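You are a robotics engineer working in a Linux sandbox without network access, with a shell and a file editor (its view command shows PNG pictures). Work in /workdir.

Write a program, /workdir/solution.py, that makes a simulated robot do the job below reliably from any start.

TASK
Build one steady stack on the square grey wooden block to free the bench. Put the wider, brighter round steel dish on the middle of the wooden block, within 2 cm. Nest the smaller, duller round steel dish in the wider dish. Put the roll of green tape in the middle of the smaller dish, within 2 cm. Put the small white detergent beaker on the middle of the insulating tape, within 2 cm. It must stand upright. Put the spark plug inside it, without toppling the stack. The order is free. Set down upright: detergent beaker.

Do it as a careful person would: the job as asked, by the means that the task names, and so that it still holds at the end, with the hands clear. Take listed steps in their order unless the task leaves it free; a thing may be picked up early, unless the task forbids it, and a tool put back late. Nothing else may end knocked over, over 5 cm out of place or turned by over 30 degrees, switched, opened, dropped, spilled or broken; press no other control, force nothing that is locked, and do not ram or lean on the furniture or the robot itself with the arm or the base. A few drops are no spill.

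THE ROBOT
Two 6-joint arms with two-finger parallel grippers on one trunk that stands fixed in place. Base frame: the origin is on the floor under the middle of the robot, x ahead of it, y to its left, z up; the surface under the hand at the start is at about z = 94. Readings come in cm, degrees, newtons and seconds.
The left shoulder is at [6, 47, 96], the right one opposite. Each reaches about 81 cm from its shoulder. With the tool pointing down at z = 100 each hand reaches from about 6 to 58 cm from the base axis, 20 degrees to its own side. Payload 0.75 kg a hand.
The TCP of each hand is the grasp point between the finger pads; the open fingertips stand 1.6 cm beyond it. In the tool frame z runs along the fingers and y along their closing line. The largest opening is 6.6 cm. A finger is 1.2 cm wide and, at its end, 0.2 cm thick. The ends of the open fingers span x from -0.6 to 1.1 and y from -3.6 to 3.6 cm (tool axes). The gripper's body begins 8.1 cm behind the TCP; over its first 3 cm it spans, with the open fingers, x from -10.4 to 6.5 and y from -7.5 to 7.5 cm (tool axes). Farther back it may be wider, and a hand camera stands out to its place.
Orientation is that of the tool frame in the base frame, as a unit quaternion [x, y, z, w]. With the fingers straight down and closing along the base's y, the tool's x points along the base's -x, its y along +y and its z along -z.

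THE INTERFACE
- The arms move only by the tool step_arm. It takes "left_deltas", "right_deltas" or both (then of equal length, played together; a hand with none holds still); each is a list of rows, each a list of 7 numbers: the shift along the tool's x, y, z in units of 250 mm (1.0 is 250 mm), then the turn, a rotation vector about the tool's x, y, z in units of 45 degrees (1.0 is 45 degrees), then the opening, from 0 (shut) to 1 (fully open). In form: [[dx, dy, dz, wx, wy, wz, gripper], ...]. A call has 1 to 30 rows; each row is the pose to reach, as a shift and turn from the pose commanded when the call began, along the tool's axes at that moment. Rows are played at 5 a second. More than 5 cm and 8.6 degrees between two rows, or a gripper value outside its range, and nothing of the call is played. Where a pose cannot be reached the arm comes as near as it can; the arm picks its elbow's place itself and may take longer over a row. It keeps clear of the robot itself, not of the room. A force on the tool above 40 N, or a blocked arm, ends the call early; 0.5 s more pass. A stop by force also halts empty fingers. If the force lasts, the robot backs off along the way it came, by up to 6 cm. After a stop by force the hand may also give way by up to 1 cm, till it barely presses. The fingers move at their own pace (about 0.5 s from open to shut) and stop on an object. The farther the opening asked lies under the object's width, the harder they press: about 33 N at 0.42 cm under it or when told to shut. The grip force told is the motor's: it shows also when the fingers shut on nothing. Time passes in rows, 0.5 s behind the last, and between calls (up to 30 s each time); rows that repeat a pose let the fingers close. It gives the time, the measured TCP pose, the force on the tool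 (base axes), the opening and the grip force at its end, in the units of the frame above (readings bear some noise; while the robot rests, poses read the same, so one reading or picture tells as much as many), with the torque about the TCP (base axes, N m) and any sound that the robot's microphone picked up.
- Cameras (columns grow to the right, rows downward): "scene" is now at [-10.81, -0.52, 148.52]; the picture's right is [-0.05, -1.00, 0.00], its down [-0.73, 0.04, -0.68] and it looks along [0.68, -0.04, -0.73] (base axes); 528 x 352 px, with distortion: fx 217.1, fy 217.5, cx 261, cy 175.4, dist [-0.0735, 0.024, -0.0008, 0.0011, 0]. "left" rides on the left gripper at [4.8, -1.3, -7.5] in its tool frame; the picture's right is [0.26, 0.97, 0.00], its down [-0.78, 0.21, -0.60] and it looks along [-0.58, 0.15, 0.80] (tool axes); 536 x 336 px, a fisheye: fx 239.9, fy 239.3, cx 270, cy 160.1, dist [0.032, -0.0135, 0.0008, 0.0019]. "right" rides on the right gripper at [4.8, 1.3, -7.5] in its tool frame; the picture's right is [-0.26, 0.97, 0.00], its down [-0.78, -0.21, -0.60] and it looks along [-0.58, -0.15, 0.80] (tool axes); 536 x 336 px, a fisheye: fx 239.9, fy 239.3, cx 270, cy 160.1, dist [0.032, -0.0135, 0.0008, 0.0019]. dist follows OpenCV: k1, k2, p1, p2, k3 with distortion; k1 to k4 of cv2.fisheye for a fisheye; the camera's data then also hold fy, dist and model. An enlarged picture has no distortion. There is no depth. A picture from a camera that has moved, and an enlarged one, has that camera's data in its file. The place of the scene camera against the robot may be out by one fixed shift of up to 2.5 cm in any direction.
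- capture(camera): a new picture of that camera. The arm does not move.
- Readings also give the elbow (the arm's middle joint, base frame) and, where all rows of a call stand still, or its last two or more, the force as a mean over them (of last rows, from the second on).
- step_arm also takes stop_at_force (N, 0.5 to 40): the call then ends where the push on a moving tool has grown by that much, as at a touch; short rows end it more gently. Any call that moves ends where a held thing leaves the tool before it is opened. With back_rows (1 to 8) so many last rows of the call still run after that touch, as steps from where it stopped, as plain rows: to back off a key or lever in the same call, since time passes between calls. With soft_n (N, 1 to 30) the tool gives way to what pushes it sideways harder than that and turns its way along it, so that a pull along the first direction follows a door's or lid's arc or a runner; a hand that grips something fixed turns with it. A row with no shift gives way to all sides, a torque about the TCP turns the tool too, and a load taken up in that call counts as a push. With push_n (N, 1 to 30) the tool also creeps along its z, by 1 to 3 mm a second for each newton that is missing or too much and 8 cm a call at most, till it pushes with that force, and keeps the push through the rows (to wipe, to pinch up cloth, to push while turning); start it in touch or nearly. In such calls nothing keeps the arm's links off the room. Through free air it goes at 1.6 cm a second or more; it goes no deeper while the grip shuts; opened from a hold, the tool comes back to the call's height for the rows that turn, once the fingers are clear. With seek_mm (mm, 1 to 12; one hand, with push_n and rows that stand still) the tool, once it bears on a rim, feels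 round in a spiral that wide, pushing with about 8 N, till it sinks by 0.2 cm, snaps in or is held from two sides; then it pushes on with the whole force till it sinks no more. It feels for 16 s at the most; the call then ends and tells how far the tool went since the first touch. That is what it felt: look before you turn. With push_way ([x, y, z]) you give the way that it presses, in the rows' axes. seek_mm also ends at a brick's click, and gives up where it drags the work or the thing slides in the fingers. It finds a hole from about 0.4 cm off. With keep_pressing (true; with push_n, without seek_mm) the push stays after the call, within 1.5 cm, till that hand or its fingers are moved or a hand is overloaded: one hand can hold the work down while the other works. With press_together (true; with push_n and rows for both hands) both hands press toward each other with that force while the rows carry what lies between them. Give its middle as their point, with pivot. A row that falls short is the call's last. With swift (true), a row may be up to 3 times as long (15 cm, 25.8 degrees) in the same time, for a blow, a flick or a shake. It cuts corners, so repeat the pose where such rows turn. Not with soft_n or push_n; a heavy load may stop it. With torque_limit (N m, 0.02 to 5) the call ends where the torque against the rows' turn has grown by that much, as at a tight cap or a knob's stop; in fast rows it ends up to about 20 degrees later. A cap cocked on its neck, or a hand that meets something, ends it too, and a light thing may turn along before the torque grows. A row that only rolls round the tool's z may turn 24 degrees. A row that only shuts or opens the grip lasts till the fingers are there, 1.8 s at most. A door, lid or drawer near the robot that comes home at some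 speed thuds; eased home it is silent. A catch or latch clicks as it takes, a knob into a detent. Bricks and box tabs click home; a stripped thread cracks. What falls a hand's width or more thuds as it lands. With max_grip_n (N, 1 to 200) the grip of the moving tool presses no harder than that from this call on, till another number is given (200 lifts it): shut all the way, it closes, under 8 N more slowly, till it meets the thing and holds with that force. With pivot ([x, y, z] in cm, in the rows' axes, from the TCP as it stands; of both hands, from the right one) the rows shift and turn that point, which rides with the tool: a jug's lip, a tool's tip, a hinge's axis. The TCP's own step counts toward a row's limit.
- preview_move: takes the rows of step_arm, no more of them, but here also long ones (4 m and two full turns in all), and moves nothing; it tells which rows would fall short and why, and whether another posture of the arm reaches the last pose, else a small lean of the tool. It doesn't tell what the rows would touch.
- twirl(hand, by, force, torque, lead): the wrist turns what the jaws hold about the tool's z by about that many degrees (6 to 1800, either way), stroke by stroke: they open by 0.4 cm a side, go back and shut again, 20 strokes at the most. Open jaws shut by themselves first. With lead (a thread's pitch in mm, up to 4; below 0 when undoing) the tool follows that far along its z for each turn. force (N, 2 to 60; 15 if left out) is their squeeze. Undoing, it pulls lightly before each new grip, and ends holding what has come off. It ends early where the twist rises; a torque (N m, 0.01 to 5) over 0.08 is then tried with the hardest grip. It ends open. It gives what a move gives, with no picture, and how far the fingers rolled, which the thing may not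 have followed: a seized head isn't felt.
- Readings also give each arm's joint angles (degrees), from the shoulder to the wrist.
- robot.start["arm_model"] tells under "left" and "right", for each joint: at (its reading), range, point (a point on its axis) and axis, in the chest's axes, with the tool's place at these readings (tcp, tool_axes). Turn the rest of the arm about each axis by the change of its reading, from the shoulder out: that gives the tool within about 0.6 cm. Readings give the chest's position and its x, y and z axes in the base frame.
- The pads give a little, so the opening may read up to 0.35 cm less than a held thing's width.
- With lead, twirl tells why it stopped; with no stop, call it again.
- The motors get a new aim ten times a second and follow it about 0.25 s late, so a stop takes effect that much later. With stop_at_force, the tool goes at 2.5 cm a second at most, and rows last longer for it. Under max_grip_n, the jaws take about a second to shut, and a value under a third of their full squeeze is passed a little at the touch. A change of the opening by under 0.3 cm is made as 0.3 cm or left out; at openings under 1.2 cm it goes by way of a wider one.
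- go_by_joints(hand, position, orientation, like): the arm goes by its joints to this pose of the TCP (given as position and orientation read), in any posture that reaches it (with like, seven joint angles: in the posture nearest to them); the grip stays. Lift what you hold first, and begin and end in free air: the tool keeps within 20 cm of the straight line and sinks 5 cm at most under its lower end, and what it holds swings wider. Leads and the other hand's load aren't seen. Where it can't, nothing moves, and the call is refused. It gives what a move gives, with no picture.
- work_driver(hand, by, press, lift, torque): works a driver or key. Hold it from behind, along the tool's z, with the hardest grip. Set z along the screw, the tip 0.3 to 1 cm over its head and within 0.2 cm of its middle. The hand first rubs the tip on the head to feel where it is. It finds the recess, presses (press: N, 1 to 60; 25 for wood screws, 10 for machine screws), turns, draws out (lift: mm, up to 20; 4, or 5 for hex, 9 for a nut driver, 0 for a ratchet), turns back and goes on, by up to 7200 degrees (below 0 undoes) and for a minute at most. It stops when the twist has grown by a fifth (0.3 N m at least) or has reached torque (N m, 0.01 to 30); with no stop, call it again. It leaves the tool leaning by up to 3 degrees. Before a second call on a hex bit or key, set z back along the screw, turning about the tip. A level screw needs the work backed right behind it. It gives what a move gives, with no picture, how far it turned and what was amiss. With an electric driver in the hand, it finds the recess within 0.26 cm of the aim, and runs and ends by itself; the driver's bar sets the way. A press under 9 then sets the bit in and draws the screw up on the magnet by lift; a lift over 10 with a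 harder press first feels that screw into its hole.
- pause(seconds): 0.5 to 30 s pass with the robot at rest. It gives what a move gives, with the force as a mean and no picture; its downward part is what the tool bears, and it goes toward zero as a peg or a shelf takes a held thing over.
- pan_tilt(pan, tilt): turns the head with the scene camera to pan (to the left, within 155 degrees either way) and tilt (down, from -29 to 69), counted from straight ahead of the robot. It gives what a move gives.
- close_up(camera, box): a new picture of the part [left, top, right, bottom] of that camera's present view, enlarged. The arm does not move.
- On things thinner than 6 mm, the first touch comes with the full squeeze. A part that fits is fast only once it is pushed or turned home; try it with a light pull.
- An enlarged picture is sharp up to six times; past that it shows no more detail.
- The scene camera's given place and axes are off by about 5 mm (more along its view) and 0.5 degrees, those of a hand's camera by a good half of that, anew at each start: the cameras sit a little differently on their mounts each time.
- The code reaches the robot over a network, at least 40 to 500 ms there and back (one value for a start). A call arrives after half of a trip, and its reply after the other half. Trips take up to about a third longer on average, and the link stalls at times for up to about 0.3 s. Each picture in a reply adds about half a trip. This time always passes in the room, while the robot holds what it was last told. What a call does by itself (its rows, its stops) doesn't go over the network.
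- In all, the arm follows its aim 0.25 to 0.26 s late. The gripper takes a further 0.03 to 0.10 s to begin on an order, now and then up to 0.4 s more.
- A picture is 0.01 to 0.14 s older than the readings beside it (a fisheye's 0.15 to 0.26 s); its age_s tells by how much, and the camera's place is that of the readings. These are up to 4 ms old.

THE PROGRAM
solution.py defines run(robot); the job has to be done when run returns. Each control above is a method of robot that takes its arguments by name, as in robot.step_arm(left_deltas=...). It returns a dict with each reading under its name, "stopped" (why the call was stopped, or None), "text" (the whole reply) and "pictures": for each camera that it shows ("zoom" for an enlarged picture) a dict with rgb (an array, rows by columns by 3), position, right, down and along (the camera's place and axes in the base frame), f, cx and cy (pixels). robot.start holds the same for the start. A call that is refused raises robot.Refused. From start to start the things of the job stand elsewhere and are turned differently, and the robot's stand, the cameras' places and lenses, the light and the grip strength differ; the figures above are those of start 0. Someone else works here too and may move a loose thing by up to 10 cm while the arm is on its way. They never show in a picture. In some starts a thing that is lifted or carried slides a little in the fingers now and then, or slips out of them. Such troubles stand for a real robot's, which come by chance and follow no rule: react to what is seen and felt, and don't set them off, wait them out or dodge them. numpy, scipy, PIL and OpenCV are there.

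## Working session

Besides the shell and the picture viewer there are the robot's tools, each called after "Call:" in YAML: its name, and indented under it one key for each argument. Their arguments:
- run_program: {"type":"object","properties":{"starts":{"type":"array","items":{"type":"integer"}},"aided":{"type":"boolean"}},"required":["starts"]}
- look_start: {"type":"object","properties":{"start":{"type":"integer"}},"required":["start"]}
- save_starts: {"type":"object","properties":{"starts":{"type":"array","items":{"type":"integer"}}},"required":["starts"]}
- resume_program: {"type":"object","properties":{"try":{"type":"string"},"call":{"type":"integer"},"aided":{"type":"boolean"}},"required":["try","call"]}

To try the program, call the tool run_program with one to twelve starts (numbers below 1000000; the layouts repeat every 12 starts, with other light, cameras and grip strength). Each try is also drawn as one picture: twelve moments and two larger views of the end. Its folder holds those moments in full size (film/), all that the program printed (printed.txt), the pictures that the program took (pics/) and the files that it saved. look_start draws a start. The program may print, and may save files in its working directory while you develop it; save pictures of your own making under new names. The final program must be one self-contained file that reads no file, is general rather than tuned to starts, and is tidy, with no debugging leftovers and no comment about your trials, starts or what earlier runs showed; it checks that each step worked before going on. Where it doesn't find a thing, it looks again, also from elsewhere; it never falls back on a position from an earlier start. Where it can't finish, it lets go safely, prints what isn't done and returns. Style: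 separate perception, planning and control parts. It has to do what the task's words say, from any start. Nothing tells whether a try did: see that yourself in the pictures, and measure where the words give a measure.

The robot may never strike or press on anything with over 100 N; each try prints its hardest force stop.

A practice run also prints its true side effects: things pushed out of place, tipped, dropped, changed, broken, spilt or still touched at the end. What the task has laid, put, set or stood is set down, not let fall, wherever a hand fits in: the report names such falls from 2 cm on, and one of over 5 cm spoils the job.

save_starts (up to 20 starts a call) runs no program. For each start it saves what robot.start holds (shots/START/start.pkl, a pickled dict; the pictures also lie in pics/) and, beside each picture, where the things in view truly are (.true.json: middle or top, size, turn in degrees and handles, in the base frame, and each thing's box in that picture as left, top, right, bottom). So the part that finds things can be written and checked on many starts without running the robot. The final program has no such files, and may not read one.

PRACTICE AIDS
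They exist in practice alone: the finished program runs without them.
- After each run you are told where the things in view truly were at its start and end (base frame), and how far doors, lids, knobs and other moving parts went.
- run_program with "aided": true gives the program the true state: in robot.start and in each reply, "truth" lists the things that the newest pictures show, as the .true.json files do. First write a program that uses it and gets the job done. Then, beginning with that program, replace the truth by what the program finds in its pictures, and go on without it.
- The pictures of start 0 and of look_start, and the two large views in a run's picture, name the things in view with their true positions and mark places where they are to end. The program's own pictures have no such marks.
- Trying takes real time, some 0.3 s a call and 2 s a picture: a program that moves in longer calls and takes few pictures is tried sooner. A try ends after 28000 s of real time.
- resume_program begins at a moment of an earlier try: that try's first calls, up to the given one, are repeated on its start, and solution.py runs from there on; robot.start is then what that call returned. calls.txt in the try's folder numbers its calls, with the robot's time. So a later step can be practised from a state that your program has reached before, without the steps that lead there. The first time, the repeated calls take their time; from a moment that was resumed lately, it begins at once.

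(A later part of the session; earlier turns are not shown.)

```bash
cd /workdir && cat src/d_planning.py
```

```text
# ============================================================================
# Planning
# ============================================================================

class Kinematics:
    """One arm in closed form, with a running estimate of the error between its read and its true pose.

    The joints are: azimuth, upper arm from the vertical, elbow bend, forearm roll,
    wrist pitch and tool roll. The error is made of the joints' offsets, a shift of the
    shoulder against the scene, a shift of the tool, and a shift and a turn of the tool
    that hold only near the present posture.
    """

    LOW = np.array([-120.0, -60.0, 18.0, -150.0, 18.0, -170.0])
    HIGH = np.array([120.0, 79.0, 160.0, 150.0, 123.0, 170.0])
    EASE = np.array([20.0, 10.0, 30.0, 80.0, 10.0, 40.0])
    OFFSETS, SHOULDER, TOOL, LOCAL = slice(0, 6), slice(6, 9), slice(9, 12), slice(12, 18)
    SPREAD = np.repeat((0.8, 2.3, 1.5, 0.4, 0.25, 0.18, 0.9), (3, 3, 2, 1, 3, 3, 3))
    MISFIT = np.diag(np.repeat((0.15, 0.7), 3) ** 2)

    def __init__(self, start, hand):
        model = start["arm_model"][hand]
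        shoulder, elbow, wrist = np.array(model["point"])[[1, 3, 5]]
        self.mount = shoulder + start["chest position"]
        self.lengths = norm(np.diff([shoulder, elbow, wrist, model["tcp"]], axis=0))
        self.error, self.covariance = np.zeros(18), np.diag(self.SPREAD ** 2)
        self.posture = np.zeros(6)

    @property
    def shoulder(self):
        return self.mount + self.error[self.SHOULDER]

    def frames(self, joints):
        """The poses of the elbow, the wrist and the tool as the motors read them."""
        q = np.moveaxis(np.asarray(joints, float), -1, 0)
        upper, fore, tool = (shift(length * Z) for length in self.lengths)
        elbow = shift(self.mount) @ turn(Z, q[0]) @ turn(Y, q[1]) @ upper
        wrist = elbow @ turn(Y, q[2]) @ fore
        return elbow, wrist, wrist @ turn(Z, q[3]) @ turn(Y, q[4]) @ turn(Z, q[5]) @ tool

    def solve(self, read):
        """The joints at which the motors read a tool pose; out of reach, the elbow is straight."""
        upper, fore, tool = self.lengths
        wrist = origin(read) - tool * z_axis(read) - self.mount
        bend = np.arccos(np.clip((norm(wrist) ** 2 - upper ** 2 - fore ** 2) / (2 * upper * fore), -1, 1))
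        lift = angle_between(wrist, Z) - np.degrees(np.arctan2(fore * np.sin(bend), upper + fore * np.cos(bend)))
        azimuth, bend = bearing(wrist), np.degrees(bend)
        rest = turn(Y, -lift - bend) @ turn(Z, -azimuth) @ read
        return np.stack([azimuth, lift, bend, bearing(z_axis(rest)), angle_between(z_axis(rest), Z),
                         bearing(rest[..., 2, :2] * (-1, 1))], -1)

    def _tool_error(self, error):
        return shift(error[..., self.TOOL]) @ twist(error[..., self.LOCAL], np.zeros(3))

    def forward(self, joints, error=None):
        """The true tool pose at the joints' readings."""
        error = self.error if error is None else error
        return (shift(error[..., self.SHOULDER]) @ self.frames(joints + error[..., self.OFFSETS])[2]
                @ self._tool_error(error))

    def inverse(self, true):
        """The joints' readings at a true tool pose."""
        return self.solve(shift(-self.error[self.SHOULDER]) @ true
                          @ inverse(self._tool_error(self.error))) - self.error[self.OFFSETS]

    def _sensitivity(self):
        nudged = self.forward(self.posture, self.error + 0.01 * np.eye(18))
        return displacement(self.forward(self.posture), nudged).T / 0.01

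    def predict(self, joints):
        """Carry the estimate over to a new posture; gives the covariance of the tool pose there."""
        kept = np.ones(18)
        kept[self.LOCAL] = np.exp(-(norm(joints - self.posture) + 4) / 50)
        self.posture, self.error = joints, kept * self.error
        self.covariance = np.outer(kept, kept) * self.covariance + np.diag((1 - kept ** 2) * self.SPREAD ** 2)
        sensitivity = self._sensitivity()
        return sensitivity @ self.covariance @ sensitivity.T

    def correct(self, true, information):
        """Take in the tool pose that a picture shows, with the information that it holds."""
        sensitivity = self._sensitivity()
        cross = self.covariance @ sensitivity.T
        expected = sensitivity @ cross
        for _ in range(2):
            miss = displacement(self.forward(self.posture), true)
            self.error = self.error + cross @ np.linalg.solve(expected, miss)
        weight = np.linalg.solve(np.eye(6) + information @ (expected + self.MISFIT), information)
        self.covariance = self.covariance - cross @ weight @ cross.T

    def stand_beside(self, other):
        """Start from the shift against the scene that the other arm has found."""
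        self.error[self.SHOULDER] = other.error[self.SHOULDER]
        self.covariance[self.SHOULDER, self.SHOULDER] = 0.7 ** 2 * np.eye(3)

    def eased(self, tool):
        """A tool pose in free air, leant outward about the TCP if the elbow would be nearly straight."""
        for _ in range(2):
            wrist = origin(tool) - self.lengths[2] * z_axis(tool) - self.shoulder
            excess = np.maximum(norm(wrist) - 0.95 * self.lengths[:2].sum(), 0)
            axis = np.cross(z_axis(tool), unit(wrist))
            lean = np.minimum(np.degrees(excess / self.lengths[2] / (norm(axis) + 0.01)), 12)
            tool = turn(unit(axis), lean, origin(tool)) @ tool
        return tool

    def strain(self, joints, slack=0.0):
        """A cost that grows near the joints' limits and is infinite beyond them."""
        margin = np.minimum(joints - self.LOW, self.HIGH - joints) + slack
        cost = (np.clip(1 - margin / self.EASE, 0, 1) ** 2).sum(-1)
        return np.where(margin.min(-1) < 0, np.inf, cost)

    def links(self, joints):
        """Points along the middle of the upper arm and of the forearm."""
        elbow, wrist = (origin(frame)[..., None, :] + self.error[self.SHOULDER]
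                        for frame in self.frames(joints)[:2])
        share = np.linspace(0, 1, 7)[:, None]
        return np.concatenate([self.shoulder + share * (elbow - self.shoulder),
                               elbow + share * (wrist - elbow)], -2)


@dataclass
class Grasp:
    """A way to hold a thing: the tool's pose in the thing's frame and how the fingers work."""
    pose: np.ndarray
    opening: float
    width: float
    release: float
    force: float
    cost: float

    def fits(self, width):
        """Whether the opening of the shut fingers says that they hold the thing."""
        return max(self.width - 0.9, 0.12) < width < self.width + 1.3


def pinch(point, lean, tilt, roll, beyond):
    """The tool pose that closes along y on a point, with the tips ending beyond it.

    The tool points down, leans about x and tilts about its closing line.
    """
    return (shift(point) @ turn(X, -lean) @ turn(Y, 180 + tilt) @ turn(Z, roll)
            @ shift(beyond * Z - Gripper.TIP))


def wall_grasps(radius, height, lean, depth, tilts, width, release):
    """One finger inside a ring's wall and one outside."""
    return [Grasp(pinch((0, radius, height), lean, tilt, roll, depth / 2 / np.cos(np.radians(tilt))),
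                  width + 2.0, width, release, 40.0, (tilt / 40) ** 2)
            for tilt, roll in product(tilts, (0, 180))]


def beaker_grasps():
    """Across the beaker, a little under its rim; the hand's camera sees most from the lower side."""
    return [Grasp(pinch((0, 0, 5.6), 0, tilt, roll, 0.7), Gripper.OPEN, 5.5, Gripper.OPEN, 12.0,
                  ((tilt - 28) / 30) ** 2 + cost)
            for tilt, (roll, cost) in product((10, 20, 30, 40, 50, 60, 70), ((0, 0.6), (180, 0.0)))]


def plug_grasps():
    """Across the plug's insulator; the hand's camera sees most from the side of the thread."""
    return [Grasp(pinch((0, 0, height), 0, 90 - slant, roll, 0.7), 3.2, 1.2, 1.8, 40.0, cost + blindness)
            for (height, slant, cost), (roll, blindness) in product(
                ((1.9, 44, 0.2), (1.9, 36, 0.0), (1.9, 28, 0.1), (1.9, 20, 0.3),
                 (1.3, 10, 0.0), (1.3, 0, 0.0), (1.5, -15, 0.2), (1.7, -30, 0.6)), ((0, 1.2), (180, 0.0)))]


GRASPS = {
    WIDE_DISH_SHAPE: wall_grasps(6.96, 3.1, 16, 2.2, range(-40, 41, 10), 0.2, 2.0),
    SMALL_DISH_SHAPE: wall_grasps(6.1, 2.75, 11, 1.5, range(-40, 41, 10), 0.2, 0.9),
    TAPE_SHAPE: wall_grasps(2.35, 1.2, 0, 1.3, range(-50, 51, 10), 1.3, 2.4),
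    BEAKER_SHAPE: beaker_grasps(),
    PLUG_SHAPE: plug_grasps(),
}
HOVER, APPROACH = 7.0, 4.0
TURNS = turn(Z, np.arange(0, 360, 10))


def shortfall(room, wanted, least):
    """A cost for having less room than wanted; infinite under the least."""
    return np.where(room < least, np.inf, np.clip((wanted - room) / (wanted - least), 0, 1) ** 2)


def backed_off(tool, distance):
    return tool @ shift(-distance * Z)


def raised(tool, height):
    return shift(height * Z) @ tool


@dataclass
class OnTop:
    """The goal of standing upright on the middle of another thing."""
    base: Thing

    def options(self, thing, grasp):
        """The poses that meet the goal, and their costs."""
        return shift(self.base.seat()) @ TURNS, 0.0

    @staticmethod
    def release(grasp):
        return grasp.release

    def met_by(self, thing, within):
        off = thing.place - self.base.seat()
        return norm(off[:2]) < within and abs(off[2]) < 0.7 and angle_between(z_axis(thing.pose), Z) < 7


class Inside(OnTop):
    """The goal of a rod that leans inside a cup, let go as low as the fingers fit."""

    LEANS, OFFSETS, DROPS = np.array(list(product(
        np.arange(6, 31, 4), np.arange(-1.5, 0.6, 0.25), np.arange(0.3, 2.5, 0.3)))).T

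    def options(self, thing, grasp):
        poses = (shift(self.base.seat() + np.outer(self.OFFSETS, X) + np.outer(self.DROPS, Z)) @ turn(Y, self.LEANS)
                 @ shift(thing.shape.height * Z) @ turn(Z, -bearing(z_axis(grasp.pose))))
        fingers = transform(poses @ grasp.pose, np.vstack(Gripper.fingers(grasp.release)))
        rod = transform(poses, thing.shape.skin[thing.shape.skin[:, 2] > -2.5])
        costs = (3 * shortfall(gap(fingers, [self.base]), 0.6, 0.15)
                 + 3 * shortfall(gap(rod, [self.base]), 0.8, 0.3) + 0.7 * self.DROPS ** 2 - self.LEANS / 30)
        about_cup = shift(self.base.seat()) @ TURNS @ shift(-self.base.seat())
        return about_cup @ poses[costs.argmin()], costs.min()

    def met_by(self, thing, within):
        off = thing.place - self.base.seat()
        return norm(off[:2]) < self.base.shape.radius - 0.8 and 0 < off[2] < self.base.shape.height - 2


@dataclass
class Aside:
    """The goal of resting in one of some poses on the free bench."""
    poses: np.ndarray
    costs: np.ndarray
    base = None

    @staticmethod
    def release(grasp):
        return grasp.opening

    def options(self, thing, grasp):
        return (self.poses[:, None] @ TURNS).reshape(-1, 4, 4), np.repeat(self.costs, len(TURNS))


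@dataclass
class Move:
    """A pick and place.

    pickup is the tool's pose at the grip, and floor the height at which the thing rested.
    looks counts the pictures of it in the hand, unseen the latest of them that failed to
    show it, and setbacks the failed tries to set it down.
    """
    cost: float
    thing: Thing = None
    goal: object = None
    arm: object = None
    grasp: Grasp = None
    pickup: np.ndarray = None
    floor: float = BENCH_Z
    looks: int = 0
    unseen: int = 0
    setbacks: int = 0


class Planner:
    """Chooses moves, grasps, places and routes that are within reach and clear of the things."""

    BODY = np.vstack(Gripper.BODY)
    BYSTANDERS_Z = BENCH_Z + 7.5
    DETOUR = 3.0

    def __init__(self, scene, arms, ignored=()):
        self.scene, self.arms, self.ignored = scene, arms, ignored
        self.failed = []

    def rate(self, kinematics, tools, thing, opening, slack=0.0):
        """The cost of taking or leaving a thing at each of the tool poses; slack widens the limits."""
        costs = np.full(tools.shape[:-2], np.inf)
        usable = z_axis(tools)[..., 2] < -0.3
        if usable.any():
            tools = tools[usable]
            stations = np.stack([tools, kinematics.eased(backed_off(tools, HOVER)), backed_off(tools, APPROACH),
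                                 raised(tools, 2), kinematics.eased(raised(tools, HOVER))])
            joints = kinematics.inverse(stations)
            costs[usable] = kinematics.strain(joints, min(10 * slack, 3)).max(0) + self._repetition(tools)
            within = np.isfinite(costs[usable])
            if within.any():
                links = kinematics.links(joints[0, within])
                costs[np.isfinite(costs)] += self._crowding(stations[:3, within], links, thing, opening, slack)
        return costs

    def _repetition(self, tools):
        """The cost of trying again what has failed."""
        apart = [displacement(failed, tools) / np.repeat((2.0, 12.0), 3) for failed in self.failed]
        return sum(0.8 * np.exp(-norm(offset) ** 2) for offset in apart)

    def _crowding(self, stations, links, thing, opening, slack):
        """The cost of coming near other things, the bench, or whatever stands outside the work area."""
        others = [other for other in self.scene.standing(but=thing) if other not in self.ignored]
        fingers = transform(stations, np.vstack(Gripper.fingers(opening)))
        body = transform(stations[:2], self.BODY)
        ground = np.where(self.scene.margin(body[0]) > -3, BENCH_Z + 5, self.BYSTANDERS_Z)
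        return (3 * shortfall(gap(fingers, others).min(0) + slack, 1.2, -0.35)
                + shortfall(fingers[0, ..., 2].min(-1) - BENCH_Z + slack, 0.3, 0.05)
                + 3 * shortfall(gap(body, others).min(0) + slack, 3.5, 0.8)
                + 3 * shortfall((body[0, ..., 2] - ground).min(-1) + slack, 1.5, -3.0)
                + 3 * shortfall(gap(links, others) + slack, 8.0, 5.0))

    def pick_costs(self, arm, thing, grasp, poses):
        """The cost of each way round a thing for a grasp, at each of its poses."""
        return grasp.cost + self.rate(arm.kinematics, poses[..., None, :, :] @ TURNS @ grasp.pose,
                                      thing, grasp.opening)

    def place_costs(self, arm, thing, grasp, goal, slack=0.0):
        """The cost of each of a goal's options for a thing in a grasp."""
        poses, extra = goal.options(thing, grasp)
        return extra + self.rate(arm.kinematics, poses @ grasp.pose, thing, goal.release(grasp), slack)

    def _holds(self, thing):
        return product(sorted(GRASPS[thing.shape], key=lambda grasp: grasp.cost), self.arms)

    def direct(self, thing, goal):
        """The cheapest single move of a thing to a goal; without a goal, the cheapest pick."""
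        best = Move(np.inf)
        for grasp, arm in self._holds(thing):
            costs = self.pick_costs(arm, thing, grasp, thing.pose)
            cost, grasp = costs.min(), replace(grasp, pose=TURNS[costs.argmin()] @ grasp.pose)
            if cost < best.cost and goal is not None:
                cost += self.place_costs(arm, thing, grasp, goal).min()
            if cost < best.cost:
                best = Move(cost, thing, goal, arm, grasp)
        return best

    def aside(self, thing, goal=None):
        """Free places on the bench for a thing, rated by how well it goes on to a goal from there."""
        spots = self.scene.area.mean(0) + np.array(list(product(*[range(-42, 43, 3)] * 2, [0])))
        room = np.minimum(gap(spots[:, None] + Z, self.scene.standing(but=thing)) - 2,
                          self.scene.margin(spots) + 2) - thing.shape.reach
        roomiest = np.argsort(-room)
        chosen = roomiest[:max((room > 0).sum(), 1)][::1 + (room > 0).sum() // 30]
        rest, period = thing.rests[0]
        attitudes = turn(Z, np.arange(0, max(period, 1), 30)) @ rest
        poses = (shift(spots[chosen])[:, None] @ attitudes).reshape(-1, 4, 4)
        costs = np.repeat(2 * shortfall(room[chosen], 6.0, -1.0), len(attitudes))
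        if goal is not None:
            onward = np.full(len(poses), np.inf)
            for grasp, arm in self._holds(thing):
                placing = self.place_costs(arm, thing, grasp, goal).min()
                if placing + grasp.cost < onward.min(initial=np.inf) + 1:
                    onward = np.minimum(onward, placing + self.pick_costs(arm, thing, grasp, poses).min(-1))
            costs += onward
        best = np.argsort(costs)[:16]
        return Aside(poses[best], costs[best] + self.DETOUR)

    def move(self, thing, goal):
        """The next move that takes a thing to its goal, directly or by way of a free place."""
        moves = [self.direct(thing, goal)]
        if moves[0].cost > self.DETOUR + 2:
            moves.append(self.direct(thing, self.aside(thing, goal)))
        return min(moves, key=lambda move: move.cost)

    def _hand(self, opening, load):
        return np.vstack(Gripper.fingers(opening) + [self.BODY] + ([] if load is None else [load]))

    def is_low(self, tool):
        """Whether the fingertips are down among the things."""
        tip = transform(tool, Gripper.TIP[None])
        return tip[0, 2] < self.BYSTANDERS_Z + 1 or gap(tip, self.scene.obstacles()) < 4

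    def viewpoint(self, kinematics, point, distance, load):
        """Joints at which the hand is clear and its camera looks at a point, as steeply as the arm can."""
        way = point - kinematics.shoulder
        heading = turn(Z, np.clip(bearing(way), -85, 85))
        target = shift(kinematics.shoulder) @ heading @ shift((np.clip(norm(way[:2]), 18, 64), 0, way[2]))
        for further, tilt in product(range(0, 17, 4), range(0, 51, 5)):
            eye = origin(target @ turn(Y, min(12 - tilt, 0)) @ shift((distance + further) * Z))
            tool = shift(eye) @ heading @ turn(Y, 180 - tilt) @ shift(-Gripper.EYE)
            joints, hand = kinematics.inverse(tool), transform(tool, self._hand(Gripper.OPEN, load))
            if joints[2] > 32 and min(gap(hand, self.scene.obstacles()), hand[:, 2].min() - self.BYSTANDERS_Z) > 2.5:
                break
        return np.clip(joints, kinematics.LOW, kinematics.HIGH)

    def route(self, kinematics, start, end, opening, load=None):
        """Joint corners up, across and down, with the arm raised as little as keeps it clear."""
        points = self._hand(opening, load)
        share, things = np.linspace(0, 1, 17)[:, None], self.scene.obstacles()
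        best = -np.inf, None
        for lifts in sorted(product((0, 4, 8, 13, 19, 26), repeat=2), key=lambda pair: sum(pair) + max(pair)):
            first, last = (joints - lift * np.eye(6)[1] for joints, lift in zip((start, end), lifts))
            across = first + share * (last - first)
            swept = transform(kinematics.forward(across), points)
            room = min(gap(swept, things).min(), swept[..., 2].min() - self.BYSTANDERS_Z + 1,
                       gap(kinematics.links(across), things).min() - 4)
            if room > best[0]:
                best = room, [start, first, last, end]
            if room >= 2.0:
                break
        return np.array(best[1])
```

```bash
cd /workdir && cat src/e_control.py; cat dev/debug.py; cat dev/inject.py; cat build.sh inj.sh
```

```text
# ============================================================================
# Control
# ============================================================================

class Setback(Exception):
    """A step did not go as planned; the job looks again and goes on from what it finds."""


class OutOfReach(Setback):
    """A pose lies beyond the arm's limits; the arm has not moved."""


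class Link:
    """Passes calls to the robot and keeps its latest readings."""

    def __init__(self, robot):
        self.robot, self.readings = robot, robot.start

    def act(self, control, **arguments):
        try:
            self.readings = getattr(self.robot, control)(**arguments)
        except self.robot.Refused as refusal:
            raise Setback(f"{control} was refused: {refusal}") from refusal
        return self.readings

    def close_up(self, camera, box):
        return self.robot.close_up(camera=camera, box=[int(v) for v in box])["pictures"]["zoom"]


class Arm:
    """Moves one arm along joint paths, making up for the way its soft joints trail."""

    # How far a joint rests from its command after it has moved up, and after it has moved down.
    TRAIL = np.array([(-0.25, -0.45, -0.15, -0.3, -0.3, -0.3), (0.25, 1.5, 1.05, 0.3, 0.3, 0.3)])
    PARKED = np.array([0.0, -12.0, 82.0, 0.0, 105.0, 0.0])
    PICTURE_BOX = (90, 0, 450, 60)

    def __init__(self, link, hand):
        self.link, self.hand = link, hand
        self.kinematics = Kinematics(link.readings, hand)
        self.trail = self.TRAIL.copy()
        self.command = raised(self.read_pose, 0.22)
        self.opening = Gripper.OPEN
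        self.force = 40.0
        self.mount_error = None
        self.sighted = False

    @property
    def read_pose(self):
        pose = shift(self.link.readings[self.hand + "_position"])
        pose[:3, :3] = Rotation.from_quat(self.link.readings[self.hand + "_orientation"]).as_matrix()
        return pose

    @property
    def pose(self):
        return self.kinematics.forward(self.joints)

    @property
    def joints(self):
        return self.kinematics.solve(self.read_pose)

    @property
    def width(self):
        return self.link.readings[self.hand + "_width"]

    def hulls(self):
        """Sets of points whose hulls cover the arm."""
        cube = box_points(np.full(3, -4.5), np.full(3, 4.5), 9)
        links = self.kinematics.links(self.joints)
        return ([transform(self.pose, part) for part in Gripper.BODY + Gripper.fingers(self.width)]
                + [(part[:, None] + cube).reshape(-1, 3) for part in (links[:7], links[7:])])

    def _play(self, commands, **options):
        """Send tool poses as rows; raise a Setback if the robot ends them early."""
        steps = inverse(self.command) @ commands
        rows = np.c_[origin(steps) / 25, rotation_vector(steps) / 45,
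                     np.full(len(steps), self.opening / Gripper.OPEN)]
        reply = self.link.act("step_arm", **{self.hand + "_deltas": rows.tolist()},
                              max_grip_n=self.force, **options)
        self.command = commands[-1]
        if reply["stopped"] or any("out of reach" in key for key in reply):
            self.command = self.read_pose
            raise Setback(f"the {self.hand} arm stopped early: {reply['stopped'] or 'out of reach'}")

    def follow(self, corners, pace, free=True):
        """Go through joint corners at a pace in cm a row; free says that nothing will be touched."""
        dense = np.vstack([np.linspace(a, b, 24) for a, b in zip(corners, corners[1:])])
        poses = self.kinematics.frames(dense)[2]
        steps = inverse(poses[:-1]) @ poses[1:]
        effort = np.maximum(norm(origin(steps)) / pace, norm(rotation_vector(steps)) / min(2.5 * pace, 6.0))
        effort = np.r_[0, np.cumsum(effort)]
        count = int(np.ceil(effort[-1])) + 2
        speed = np.minimum(np.minimum(np.arange(count), np.arange(count)[::-1]) / 2 + 0.5, 1)
        marks = np.r_[0, np.cumsum(speed)] / speed.sum() * effort[-1]
        path = np.stack([np.interp(marks, effort, column) for column in dense.T], 1)

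        trail, aims = self.joints - self.kinematics.solve(self.command), []
        for before, joints in zip(path, path[1:]):
            edge = np.where(joints > before, *self.trail)
            room = np.minimum(10 * np.abs(joints - before), 1.0)
            trail = trail + np.clip(edge - trail, -room, room)
            aims.append(joints - trail)
        commands = self.kinematics.frames(aims)[2]
        while len(commands):
            within = norm(rotation_vector(inverse(self.command) @ commands[:30])) < 110
            count = len(within) if within.all() else within.argmin()
            self._play(commands[:count])
            commands = commands[count:]
        if free:
            seen = np.clip(self.joints - self.kinematics.solve(self.command),
                           self.TRAIL[0] - 0.8, 1.6 * self.TRAIL[1] + 0.6)
            self.trail += 0.7 * (seen - self.trail) * np.isclose(self.trail, trail)
            self.trail.sort(axis=0)

    def glide(self, target, pace=1.2, free=True):
        """Take the tool straight to a pose."""
        corners = self.kinematics.inverse(straight_line(self.pose, target, 6))
        if not np.isfinite(self.kinematics.strain(corners[1:], slack=3)).all():
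            raise OutOfReach("the pose is out of reach")
        self.follow(np.vstack([self.joints, corners[1:]]), pace, free)

    def lift(self, height):
        """Raise the whole arm at the shoulder, which lies so low that the hand goes almost straight up."""
        angle = np.degrees(height / norm((origin(self.pose) - self.kinematics.shoulder)[:2]))
        self.follow([self.joints, self.joints - (0, angle, 0, 0, 0, 0)], 1.2)

    def is_at(self, target, within):
        return (norm(origin(target) - origin(self.pose)) < within
                and norm(rotation_vector(target @ inverse(self.pose))) < 10 * within)

    def reach(self, target, within):
        """Glide to a pose in free air and take out what is left of the miss."""
        for _ in range(3):
            if not self.is_at(target, within):
                self.glide(target)

    def grip(self, opening, force=None):
        self.opening, self.force = opening, force or self.force
        self._play(np.stack([self.command] * 4))

    def release(self, opening):
        """Open the fingers to an opening, or as much further as it takes for them to let go."""
        for _ in range(3):
            self.grip(min(max(opening, self.width + 0.6), Gripper.OPEN))
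            if self.link.readings[self.hand + "_finger_force"] < 1.5 or self.width < self.opening:
                break

    def view(self):
        """The hand camera's picture with the fingers left out; it calibrates the mount on them."""
        view = View(self.link.close_up(self.hand, self.PICTURE_BOX))
        mount = inverse(self.read_pose) @ view.pose
        if self.mount_error is None and self.width > Gripper.OPEN - 0.1:
            view.pose = mount
            self.mount_error = finger_offset(view)
        if self.mount_error is not None:
            mount = shift(-self.mount_error) @ mount
        view.pose = self.pose @ mount
        for finger, side in zip(Gripper.fingers(self.width), (-1, 1)):
            view.hide(transform(self.pose, np.vstack([finger + 0.12 * way for way in (Z, Y, -Y, -X)])))
        return view


class Head:
    """Takes sharp, wide pictures of the bench with the scene camera."""

    TILT = 42
    TILES = [(left, top, left + 192, top + 128) for top in (62, 162) for left in (0, 168, 336)]

    def __init__(self, link):
        self.link = link
        self.first_pan = link.readings["head pan, tilt"][0]
        self.correction = np.eye(4)

    def view(self, pan, arms):
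        self.link.act("pan_tilt", pan=self.first_pan + pan, tilt=self.TILT)
        view = View(stitch([self.link.close_up("scene", box) for box in self.TILES]))
        view.pose = self.correction @ view.pose
        for arm in arms:
            for hull in arm.hulls():
                view.hide(hull)
        return view




# ---------------------------------------------------------------- development only
import pickle, time, traceback
np.set_printoptions(precision=2, suppress=True, linewidth=200)
_NAMES = ['wood offcut','steel parts dish','oil dish','insulating tape','beaker of detergent','spark plug']
_S = dict(n=0, truth={}, t0=time.time(), views=[])
def _log(*a):
    with open('log.txt','a') as f: print(*a, file=f)
def _wrap(cls, name):
    def deco(f):
        old = getattr(cls, name); setattr(cls, name, lambda *a, **k: f(old, *a, **k))
    return deco
def _truth(t):
    i = [x.name for x in make_things()].index(t.name); T = _S['truth'].get(_NAMES[i])
    if T is None or t.pose is None: return ''
    mid = transform(t.pose, np.array([[0,0,0 if i==5 else t.shape.height/2]]))[0]
    return f" err{mid-np.array(T['centre'])} tilt{angle_between(z_axis(t.pose),Z):.0f}/{T.get('tilt',0):.0f}"
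def _draw(view, things, label, k=1):
    img = (255*(view.colour/255)**.8*(.65+.35*view.clear[...,None])).astype(np.uint8).copy()
    for t in things:
        if t.pose is None: continue
        for u,v in np.clip(view.project(seen_outline(view.eye,t,things)[0]),-99,3000):
            cv2.circle(img,(int(round(u*16)),int(round(v*16))),12,(255,0,0),-1,cv2.LINE_AA,4)
    _S['n'] += 1
    cv2.putText(img,f"{_S['n']} {label}",(4,18),0,.6,(255,255,0),2)
    cv2.imwrite(f"v{_S['n']:03d}.jpg", img[...,::-1], [cv2.IMWRITE_JPEG_QUALITY,88])
@_wrap(Link,'close_up')
def _(old, self, camera, box):
    r = self.robot.close_up(camera=camera, box=[int(v) for v in box]); _S['calls']=_S.get('calls',0)+1
    _note(r)
    return r['pictures']['zoom']
@_wrap(Link,'act')
def _(old, self, control, **k):
    _S['calls']=_S.get('calls',0)+1
    return old(self, control, **k)
@_wrap(Arm,'view')
def _(old, self):
    had = self.mount_error is not None
    v = old(self); _S['view'] = v; _S['vpose'] = v.pose.copy(); _S['vclear']=v.clear.copy()
    if not had: _log('  mount', self.hand, self.mount_error)
    return v
@_wrap(Head,'view')
def _(old, self, *a):
    v = old(self, *a); _S['view'] = v; return v
@_wrap(Explorer,'scan')
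def _(old, self, *a, **k):
    r = old(self, *a, **k); _draw(_S['view'], self.scene.things, 'scan')
    _log(f"#{_S['n']} scan", *[f'\n     {t.name} {t.place if t.pose is not None else None} {support(_S["view"],t,self.scene.standing())[0] if t.pose is not None else 0:.2f}{_truth(t)}' for t in self.scene.things])
    return r
@_wrap(Explorer,'look')
def _(old, self, arm, *a, **k):
    seen = []; t0 = time.time(); _S['view'] = None
    before = dict(poses=[t.pose for t in self.scene.things], state=[(t.level,t.sightings,t.confirmed) for t in self.scene.things], read=arm.read_pose, hand=arm.hand, error=arm.kinematics.error.copy(), cov=arm.kinematics.covariance.copy(), posture=arm.kinematics.posture, held=self.scene.held and self.scene.things.index(self.scene.held), grasp=self.move and self.move.grasp.pose, sighted=arm.sighted, tool=arm.pose, width=arm.width)
    try:
        r = old(self, arm, *a, **k); seen = r[1]; return r
    finally:
        v = _S['view']; sc = self.scene
        if v is not None:
            clear = v.clear; v.clear = _S['vclear']; v._fields = {}
            _draw(v, sc.things, arm.hand)
            pickle.dump(dict(before, png=cv2.imencode('.png',v.colour.astype(np.uint8))[1], f=v.focal, c=v.centre, pose=_S['vpose'], after=v.pose, after_poses=[t.pose for t in sc.things], truth=dict(_S['truth'])), open(f"v{_S['n']:03d}.pkl",'wb'))
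            out = f"#{_S['n']} look c{_S['calls']} {time.time()-t0:.1f}s jump {displacement(before['tool'],arm.pose)}"
            for t in sc.things:
                if t.pose is None: continue
                v.clear = _S['vclear'] if t is sc.held else clear; v._fields = {}
                s, share = support(v, t, sc.standing())
                if share > .1: out += f"\n     {'H' if t is sc.held else '+' if t in seen else '-'} {t.name[:6]} {s:.2f}@{share:.2f}{_truth(t)}"
                if t is sc.held: out += f" grasp {origin(self.move.grasp.pose)} {z_axis(self.move.grasp.pose)}"
            _log(out); v.clear = clear; v._fields = {}
@_wrap(Arm,'follow')
def _(old, self, corners, pace, *a, **k):
    try: old(self, corners, pace, *a, **k)
    finally:
        r = self.link.readings; want = self.kinematics.frames(corners[-1])[2]
        _log(f"  c{_S['calls']} t{r['time_s']:.0f} {self.hand[0]} to {origin(self.kinematics.forward(corners[-1]))} miss {origin(self.read_pose)-origin(want)} {norm(rotation_vector(self.read_pose@inverse(want))):.1f} F{np.round(r[self.hand+'_force'])} w{self.width} trail {np.round(self.joints-self.kinematics.solve(self.command),1)}", r['stopped'] or '', *[f'{k}: {r[k]}' for k in r if 'sound' in k or 'heard' in k])
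@_wrap(Arm,'grip')
def _(old, self, *a, **k):
    p = self.read_pose
    try: old(self, *a, **k)
    finally:
        r = self.link.readings
        _log(f"  c{_S['calls']} grip {a} w{self.width} f{r[self.hand+'_finger_force']} moved {origin(self.read_pose)-origin(p)} F{np.round(r[self.hand+'_force'])}", r['stopped'] or '', *[f'{k}: {r[k]}' for k in r if 'sound' in k or 'heard' in k])
@_wrap(Handler,'pick')
def _(old, self, m):
    _log(f'== pick {m.thing.name} {m.arm.hand} {type(m.goal).__name__} cost {m.cost:.1f} q {np.round(m.arm.kinematics.inverse(m.thing.pose@m.grasp.pose))} grasp {origin(m.grasp.pose)} {z_axis(m.grasp.pose)}'); return old(self, m)
@_wrap(Arm,'grip')
def _(old, self, opening, *a, **k):
    job=_S['job']
    if opening==0 and job.move: _S['mine']=_NAMES[job.scene.things.index(job.move.thing)]
    return old(self, opening, *a, **k)
@_wrap(Handler,'place')
def _(old, self):
    _log(f'== place {self.move.thing.name} {type(self.move.goal).__name__}'); return old(self)
@_wrap(Scene,'_best_match')
def _(old, self, view, thing, level, height, centre, reach):
    t0=time.time(); r = old(self, view, thing, level, height, centre, reach)
    if r[0] > .8*thing.hint: _log(f'   ? {thing.name} {"level" if level else "loose"} z{height:.0f} {r[0]:.2f} at {np.round(r[1].place)}{_truth(r[1])} {time.time()-t0:.0f}s')
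    return r
@_wrap(Scene,'find_inside')
def _(old, self, view, thing, cup):
    r = old(self, view, thing, cup); _log('   ? inside', r, r and support(view, thing, self.standing()), _truth(thing)); return r
@_wrap(Thing,'lose')
def _(old, self):
    _log('!! lost', self.name); old(self)
    if traceback.extract_stack()[-3].name not in ('peer_into_cup','next_move'): _S.setdefault('setbacks',[]).append(f"#{_S['n']} lost {self.name}")
def _note(r):
    for t in r.get('truth',[]):
        o = _S['truth'].get(t['name']); job = _S.get('job')
        mine = job and _S.get('mine')==t['name']
        if mine and job.scene.held is None and job.move is None: _S['mine']=None
        if o and t['name'] in _NAMES and not mine and norm(np.array(o['centre'])-t['centre'])>0.7:
            m = f"MOVED {t['name']} {o['centre']}->{t['centre']} tilt {t.get('tilt',0)}"; _log('!!', m); _S.setdefault('setbacks',[]).append(f"#{_S['n']} {t['name'][:9]} moved {norm(np.array(o['centre'])-t['centre']):.1f}")
        _S['truth'][t['name']] = t
@_wrap(Job,'run')
def _(old, self):
    _S['job'] = self; return old(self)
@_wrap(Setback,'__init__')
def _(old, self, *a):
    _log('!! setback', *a); _S.setdefault('setbacks',[]).append(f"#{_S['n']} {a[0][:70]}"); old(self, *a)
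_run = run
_print = print
def print(*a, **k):
    if 'file' in k or not str(a[0]).startswith('Looking again'): _print(*a, **k)
def run(robot):
    try: _run(robot)
    except Exception:
        _log(traceback.format_exc()); print(traceback.format_exc()[-250:])
    print('real %.0f s, %d looks' % (time.time()-_S['t0'], _S['n']), *_S.get('setbacks',[])[:8], sep='; ')


_BLOCKS = [(30.5,-10.7),(37.8,21.5),(31.6,-19.0),(40.3,12.6),(36.2,11.9),(34.5,13.3),(34.7,23.9),(28.3,56.4),(35.1,17.1),(31.2,14.2),(35.8,29.0),(39.3,19.1)]
_DROPS = DROPTABLE
@_wrap(Arm,'lift')
def _(old, self, h):
    _S['phase']='lift'
    try: return old(self, h)
    finally: _S['phase']=None
@_wrap(Explorer,'travel')
def _(old, self, *a):
    _S['phase']='carry'
    try: return old(self, *a)
    finally: _S['phase']=None
@_wrap(Arm,'_play')
def _(old, self, commands, **k):
    job=_S['job']
    if 'drops' not in _S and 'wood offcut' in _S['truth']:
        lay=int(norm(np.array(_BLOCKS)-_S['truth']['wood offcut']['centre'][:2]).argmin()); _S['drops']=list(_DROPS.get(lay,[]))
    for d in _S.get('drops',[]):
        i,phase,f=d
        if job.scene.held is job.scene.things[i] and job.move.arm is self and _S.get('phase')==phase:
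            _S['drops'].remove(d); n=max(1,round(f*len(commands))); old(self, commands[:n])
            self.opening=min(self.width+1.3,6.6); old(self, np.stack([self.command]*3)); self.opening=0.0
            try: old(self, np.stack([self.command]*4))
            finally: _log('!! DROP', d, origin(self.pose))
            self.command=self.read_pose; raise Setback(f'dropped {d}')
    return old(self, commands, **k)
#!/bin/bash
# build.sh [debug]
cd /workdir; cat src/*.py > solution.py
[ "$1" = debug ] && cat dev/debug.py >> solution.py
python3 -m py_compile solution.py && wc -l solution.py
#!/bin/bash
cd /workdir; ./build.sh debug; sed "s/DROPTABLE/$1/" dev/inject.py >> solution.py; python -c "import solution"
```

```bash
cd /workdir && grep -v '^  c' runs/014_start127/log.txt | cut -c1-170 | head -150
```

```text
   ? wooden block level z94 0.91 at [30. 59. 94.] err[1.79 2.2  0.  ] tilt0/0 4s
   ? wide dish level z94 0.65 at [63. 41. 94.] err[2.51 1.39 0.  ] tilt0/0 1s
   ? tape level z94 0.92 at [44. 68. 94.] err[2.1  2.33 0.05] tilt0/0 2s
   ? beaker level z94 0.85 at [52. 63. 94.] err[ 2.3   2.27 -0.05] tilt0/0 2s
   ? spark plug level z94 0.35 at [35. 82. 95.] err[ 0.46  7.29 -0.04] tilt90/0 10s
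#1 scan 
     wooden block [30.06 58.31 94.  ] 0.93 err[1.76 1.91 0.  ] tilt0/0 
     wide dish [62.87 40.8  94.  ] 0.74 err[2.07 1.6  0.  ] tilt0/0 
     small dish None 0.00 
     tape [43.52 67.73 94.  ] 0.91 err[1.82 1.93 0.05] tilt0/0 
     beaker [51.37 62.68 94.  ] 0.85 err[ 1.87  1.88 -0.05] tilt0/0 
     spark plug [35.12 81.59 95.16] 0.38 err[ 0.12  7.19 -0.04] tilt90/0
  mount left [-0.2  -0.08 -0.11]
#2 look c10 3.3s jump [ 2.68  2.03 -0.2   2.87  5.58 -0.73]
     + tape 0.96@0.93 err[1.83 1.89 0.05] tilt0/0
     + beaker 0.95@1.00 err[ 1.83  1.91 -0.05] tilt0/0
#3 look c12 2.4s jump [-0.22  0.31  0.04  1.44 -0.6   1.11]
     + tape 0.88@0.45 err[1.83 1.8  0.05] tilt0/0
     - spark  0.11@1.00 err[ 0.12  7.19 -0.04] tilt90/0
!! lost spark plug
   ? spark plug level z94 0.63 at [37. 76. 95.] err[ 2.04  1.98 -0.04] tilt90/0 3s
#4 look c14 3.5s jump [-0.58 -0.72 -0.05  0.86 -0.52  1.6 ]
     + wide d 0.83@0.94 err[1.94 2.06 0.  ] tilt0/0
     + beaker 0.78@0.81 err[ 2.05  1.84 -0.05] tilt0/0
#5 look c16 2.2s jump [-0.21  0.32  0.21  0.35 -0.42 -0.15]
     + wooden 0.93@0.99 err[1.93 1.8  0.  ] tilt0/0
     + tape 0.94@1.00 err[1.9  1.75 0.05] tilt0/0
     + beaker 0.87@0.82 err[ 2.    1.88 -0.05] tilt0/0
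     - spark  0.46@0.19 err[ 2.04  1.98 -0.04] tilt90/0
== pick wide dish left OnTop cost 0.0 q [  6.  36.  62. -21.  73. -25.] grasp [-0.74  7.08  3.58] [ 0.05 -0.27 -0.96]
#6 look c18 2.5s jump [ 0.01 -0.11 -0.17 -0.3   0.2  -0.2 ]
     + wide d 0.91@0.76 err[1.96 2.1  0.  ] tilt0/0
     - beaker 0.80@0.11 err[ 2.    1.88 -0.05] tilt0/0
#7 look c21 1.8s jump [-0.01  0.    0.04  0.   -0.05 -0.06]
     + wide d 0.90@0.69 err[1.97 2.1  0.  ] tilt0/0
#8 look c25 2.0s jump [ 0.01  0.    0.   -0.06 -0.04  0.01]
     H wide d 0.90@0.47 err[ 2.05  2.14 -0.13] tilt3/4 grasp [-1.    6.92  3.66] [ 0.06 -0.34 -0.94]
== place wide dish OnTop
#9 look c27 2.8s jump [-0.02  0.02  0.04 -0.37  0.   -0.04]
     + wooden 0.94@0.47 err[1.97 1.78 0.  ] tilt0/0
     H wide d 0.80@0.49 err[1.84 2.03 0.16] tilt1/2 grasp [-0.94  6.94  3.65] [ 0.06 -0.35 -0.94]
#10 look c29 2.7s jump [ 0.03  0.02  0.01  0.05 -0.01 -0.04]
     + wooden 0.96@0.39 err[1.96 1.77 0.  ] tilt0/0
     H wide d 0.86@0.48 err[1.86 2.   0.25] tilt1/2 grasp [-1.01  6.92  3.65] [ 0.07 -0.34 -0.94]
#11 look c31 2.8s jump [ 0.04 -0.01  0.02 -0.02  0.11 -0.01]
     + wooden 0.92@0.37 err[1.94 1.78 0.  ] tilt0/0
     H wide d 0.88@0.48 err[1.93 1.96 0.16] tilt1/1 grasp [-0.96  6.94  3.7 ] [ 0.06 -0.35 -0.94]
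#12 look c35 2.4s jump [-0.01 -0.08 -0.03  0.26  0.27  0.09]
     + wooden 0.95@0.42 err[1.97 1.78 0.  ] tilt0/0
     + wide d 0.68@0.75 err[ 1.92  1.98 -0.  ] tilt0/0
     + tape 0.94@0.90 err[1.89 1.78 0.05] tilt0/0
     + beaker 0.95@0.14 err[ 1.99  1.85 -0.05] tilt0/0
   ? small dish level z100 0.42 at [ 31.  58. 100.] err[ 14.71 -21.93   6.45] tilt0/0 0s
   ? small dish loose z100 0.54 at [ 29.  56. 102.] err[ 12.72 -24.66   7.95] tilt8/0 2s
   ? small dish loose z100 0.55 at [ 29.  56. 102.] err[ 12.49 -24.96   8.01] tilt8/0 1s
#13 scan 
     wooden block [30.31 58.08 94.  ] 0.84 err[ 2.01  1.68 -0.  ] tilt0/0 
     wide dish [30.05 57.8  99.  ] 0.78 err[1.75 1.5  0.  ] tilt0/0 
     small dish None 0.00 
     tape [43.59 67.58 94.  ] 0.85 err[1.89 1.78 0.05] tilt0/0 
     beaker [51.32 62.61 94.  ] 0.84 err[ 1.82  1.81 -0.05] tilt0/0 
     spark plug [37.04 76.38 95.16] 0.31 err[ 2.04  1.98 -0.04] tilt90/0
#14 look c45 2.7s jump [-0.05 -0.09  0.09  0.4  -0.3  -0.28]
     + wide d 0.80@0.55 err[ 1.81  1.76 -0.  ] tilt0/0
     + tape 0.94@1.00 err[1.88 1.75 0.05] tilt0/0
     + beaker 0.89@0.79 err[ 1.84  1.83 -0.05] tilt0/0
     + spark  0.66@1.00 err[ 1.93  1.8  -0.04] tilt90/0
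   ? small dish level z100 0.55 at [ 31.  59. 100.] err[ 14.56 -21.62   6.45] tilt0/0 1s
   ? small dish loose z100 0.90 at [ 31.  58. 103.] err[ 15.21 -21.8    8.66] tilt9/0 1s
#15 look c47 2.8s jump [-0.06  0.07 -0.14  0.15 -0.25  0.13]
     + wide d 0.93@0.24 err[ 1.92  1.8  -0.  ] tilt0/0
     + small  0.80@1.00 err[ 14.65 -22.16   8.49] tilt8/0
     + tape 0.93@1.00 err[1.89 1.74 0.05] tilt0/0
     + beaker 0.89@1.00 err[ 1.9   1.84 -0.05] tilt0/0
     + spark  0.53@0.78 err[ 1.92  1.76 -0.04] tilt90/0
== pick small dish left OnTop cost 1.7 q [ 48.  -7.  99. -15.  95.   0.] grasp [0.5  6.26 3.58] [ 0.   -0.19 -0.98]
#16 look c49 2.5s jump [ 0.19 -0.05  0.1  -0.53 -0.38  1.09]
     - wooden 0.24@0.17 err[ 2.01  1.68 -0.  ] tilt0/0
     + wide d 0.92@0.19 err[ 2.58  1.56 -0.  ] tilt0/0
     + small  0.69@0.81 err[ 14.21 -21.95   8.46] tilt6/0
     + spark  0.49@1.00 err[ 1.97  1.65 -0.04] tilt90/0
#17 look c51 3.1s jump [ 0.09  0.    0.1  -0.42  0.25 -0.02]
     + wide d 0.95@0.16 err[ 2.61  1.58 -0.  ] tilt0/0
     + small  0.64@0.75 err[ 14.   -22.03   8.31] tilt5/0
     + spark  0.48@1.00 err[ 2.01  1.66 -0.04] tilt90/0
!! setback the fingers did not close on the small dish
#18 look c58 2.4s jump [-0.16  0.11 -0.06  0.96  0.05 -0.87]
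     + wide d 0.08@0.17 err[ 2.61  1.57 -0.  ] tilt0/0
     + small  0.72@1.00 err[ 14.24 -22.51   8.99] tilt4/0
     + tape 0.93@1.00 err[1.9  1.73 0.05] tilt0/0
     + beaker 0.86@0.92 err[ 1.95  1.84 -0.05] tilt0/0
     + spark  0.55@0.66 err[ 1.97  1.68 -0.04] tilt90/0
== pick small dish left OnTop cost 1.7 q [ 10.   4.  88.   3.  97. 115.] grasp [ 2.7  -5.67  3.58] [-0.1   0.17 -0.98]
#19 look c61 3.2s jump [ 0.21 -0.49  0.01  1.09  0.79  0.52]
     + wide d 0.82@0.20 err[ 2.4   1.62 -0.  ] tilt0/0
     + small  0.82@0.85 err[ 15.2  -21.94   7.96] tilt7/0
     + tape 0.95@1.00 err[2.   1.71 0.05] tilt0/0
     + beaker 0.97@0.58 err[ 2.06  1.89 -0.05] tilt0/0
     + spark  0.68@0.38 err[ 1.91  1.64 -0.04] tilt90/0
#20 look c63 2.2s jump [-0.04 -0.02  0.08 -0.39  0.18 -0.02]
     + wooden 0.94@0.41 err[1.99 1.57 0.  ] tilt0/0
     + wide d 0.95@0.20 err[2.35 1.66 0.  ] tilt0/0
     + small  0.63@0.68 err[ 15.34 -21.87   7.84] tilt4/0
     + tape 0.97@0.90 err[1.96 1.65 0.05] tilt0/0
     + beaker 0.98@0.16 err[ 2.01  1.88 -0.05] tilt0/0
!! setback the fingers did not close on the small dish
#21 look c71 2.4s jump [-0.09 -0.14 -0.31  0.97 -0.42 -0.  ]
     + wide d 0.92@0.28 err[2.3  1.73 0.  ] tilt0/0
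     + small  0.82@1.00 err[ 14.49 -22.58   8.15] tilt1/0
     + tape 0.93@1.00 err[1.98 1.68 0.05] tilt0/0
     + beaker 0.89@1.00 err[ 2.06  1.89 -0.05] tilt0/0
     + spark  0.55@0.75 err[ 1.92  1.59 -0.04] tilt90/0
== pick small dish left OnTop cost 1.9 q [ 46.  -4.  96. -15.  92.  30.] grasp [3.56 5.17 3.58] [-0.1  -0.17 -0.98]
#22 look c73 2.7s jump [ 0.16 -0.2  -0.04 -0.74 -0.01  1.19]
     + wide d 0.79@0.35 err[2.36 1.56 0.  ] tilt0/0
     + small  0.66@0.82 err[ 14.34 -22.35   7.94] tilt3/0
     + tape 0.93@0.89 err[2.07 1.66 0.05] tilt0/0
#23 look c75 2.7s jump [ 0.04 -0.08  0.05  0.46  0.07 -0.17]
     + wide d 0.84@0.31 err[2.35 1.52 0.  ] tilt0/0
     + small  0.63@0.75 err[ 14.34 -22.23   7.75] tilt3/0
     + tape 0.94@0.79 err[2.08 1.66 0.05] tilt0/0
!! setback the fingers did not close on the small dish
#24 look c82 2.5s jump [-0.15  0.1   0.08  0.27  0.18 -0.66]
     + wide d 0.83@0.29 err[2.38 1.61 0.  ] tilt0/0
     + small  0.81@1.00 err[ 14.54 -22.85   8.22] tilt4/0
     + tape 0.93@1.00 err[2.02 1.63 0.05] tilt0/0
     + beaker 0.88@0.98 err[ 2.14  1.87 -0.05] tilt0/0
     + spark  0.56@0.51 err[ 1.89  1.59 -0.04] tilt90/0
== pick small dish left OnTop cost 1.7 q [ 46. -21. 109. -13.  86. -20.] grasp [-1.67  6.06  3.58] [ 0.07 -0.18 -0.98]
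#25 look c84 2.9s jump [ 0.35  0.03  0.01 -0.22  0.05  0.06]
     + wide d 0.90@0.28 err[2.44 1.6  0.  ] tilt0/0
     + small  0.77@0.82 err[ 14.18 -22.87   8.03] tilt3/0
     + beaker 0.83@0.76 err[ 2.25  1.96 -0.05] tilt0/0
     + spark  0.33@0.27 err[ 1.95  1.57 -0.04] tilt90/0
#26 look c86 2.8s jump [-0.02 -0.01  0.02 -0.08 -0.09  0.08]
     + wide d 0.94@0.22 err[2.47 1.57 0.  ] tilt0/0
     + small  0.71@0.74 err[ 14.08 -22.82   7.87] tilt4/0
     + beaker 0.67@0.36 err[ 2.28  1.98 -0.05] tilt0/0
     + spark  0.50@0.13 err[ 1.97  1.54 -0.04] tilt90/0
!! setback the fingers did not close on the small dish
#27 look c92 2.3s jump [-0.24  0.15 -0.24  0.25 -0.71 -0.03]
     + wide d 0.95@0.40 err[2.41 1.55 0.  ] tilt0/0
     + small  0.79@1.00 err[ 14.61 -22.89   7.9 ] tilt4/0
     + tape 0.92@1.00 err[2.11 1.65 0.05] tilt0/0
     + beaker 0.90@1.00 err[ 2.27  1.96 -0.05] tilt0/0
     + spark  0.50@0.43 err[ 1.97  1.55 -0.04] tilt90/0
== pick small dish left OnTop cost 1.8 q [ 39.   0.  91. -10.  94.  43.] grasp [5.12 3.64 3.58] [-0.15 -0.12 -0.98]
#28 look c94 2.1s jump [ 0.22 -0.29  0.14  0.55  0.61  0.38]
     + wide d 0.88@0.33 err[2.42 1.47 0.  ] tilt0/0
     + small  0.65@0.82 err[ 14.52 -22.57   7.73] tilt5/0
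```

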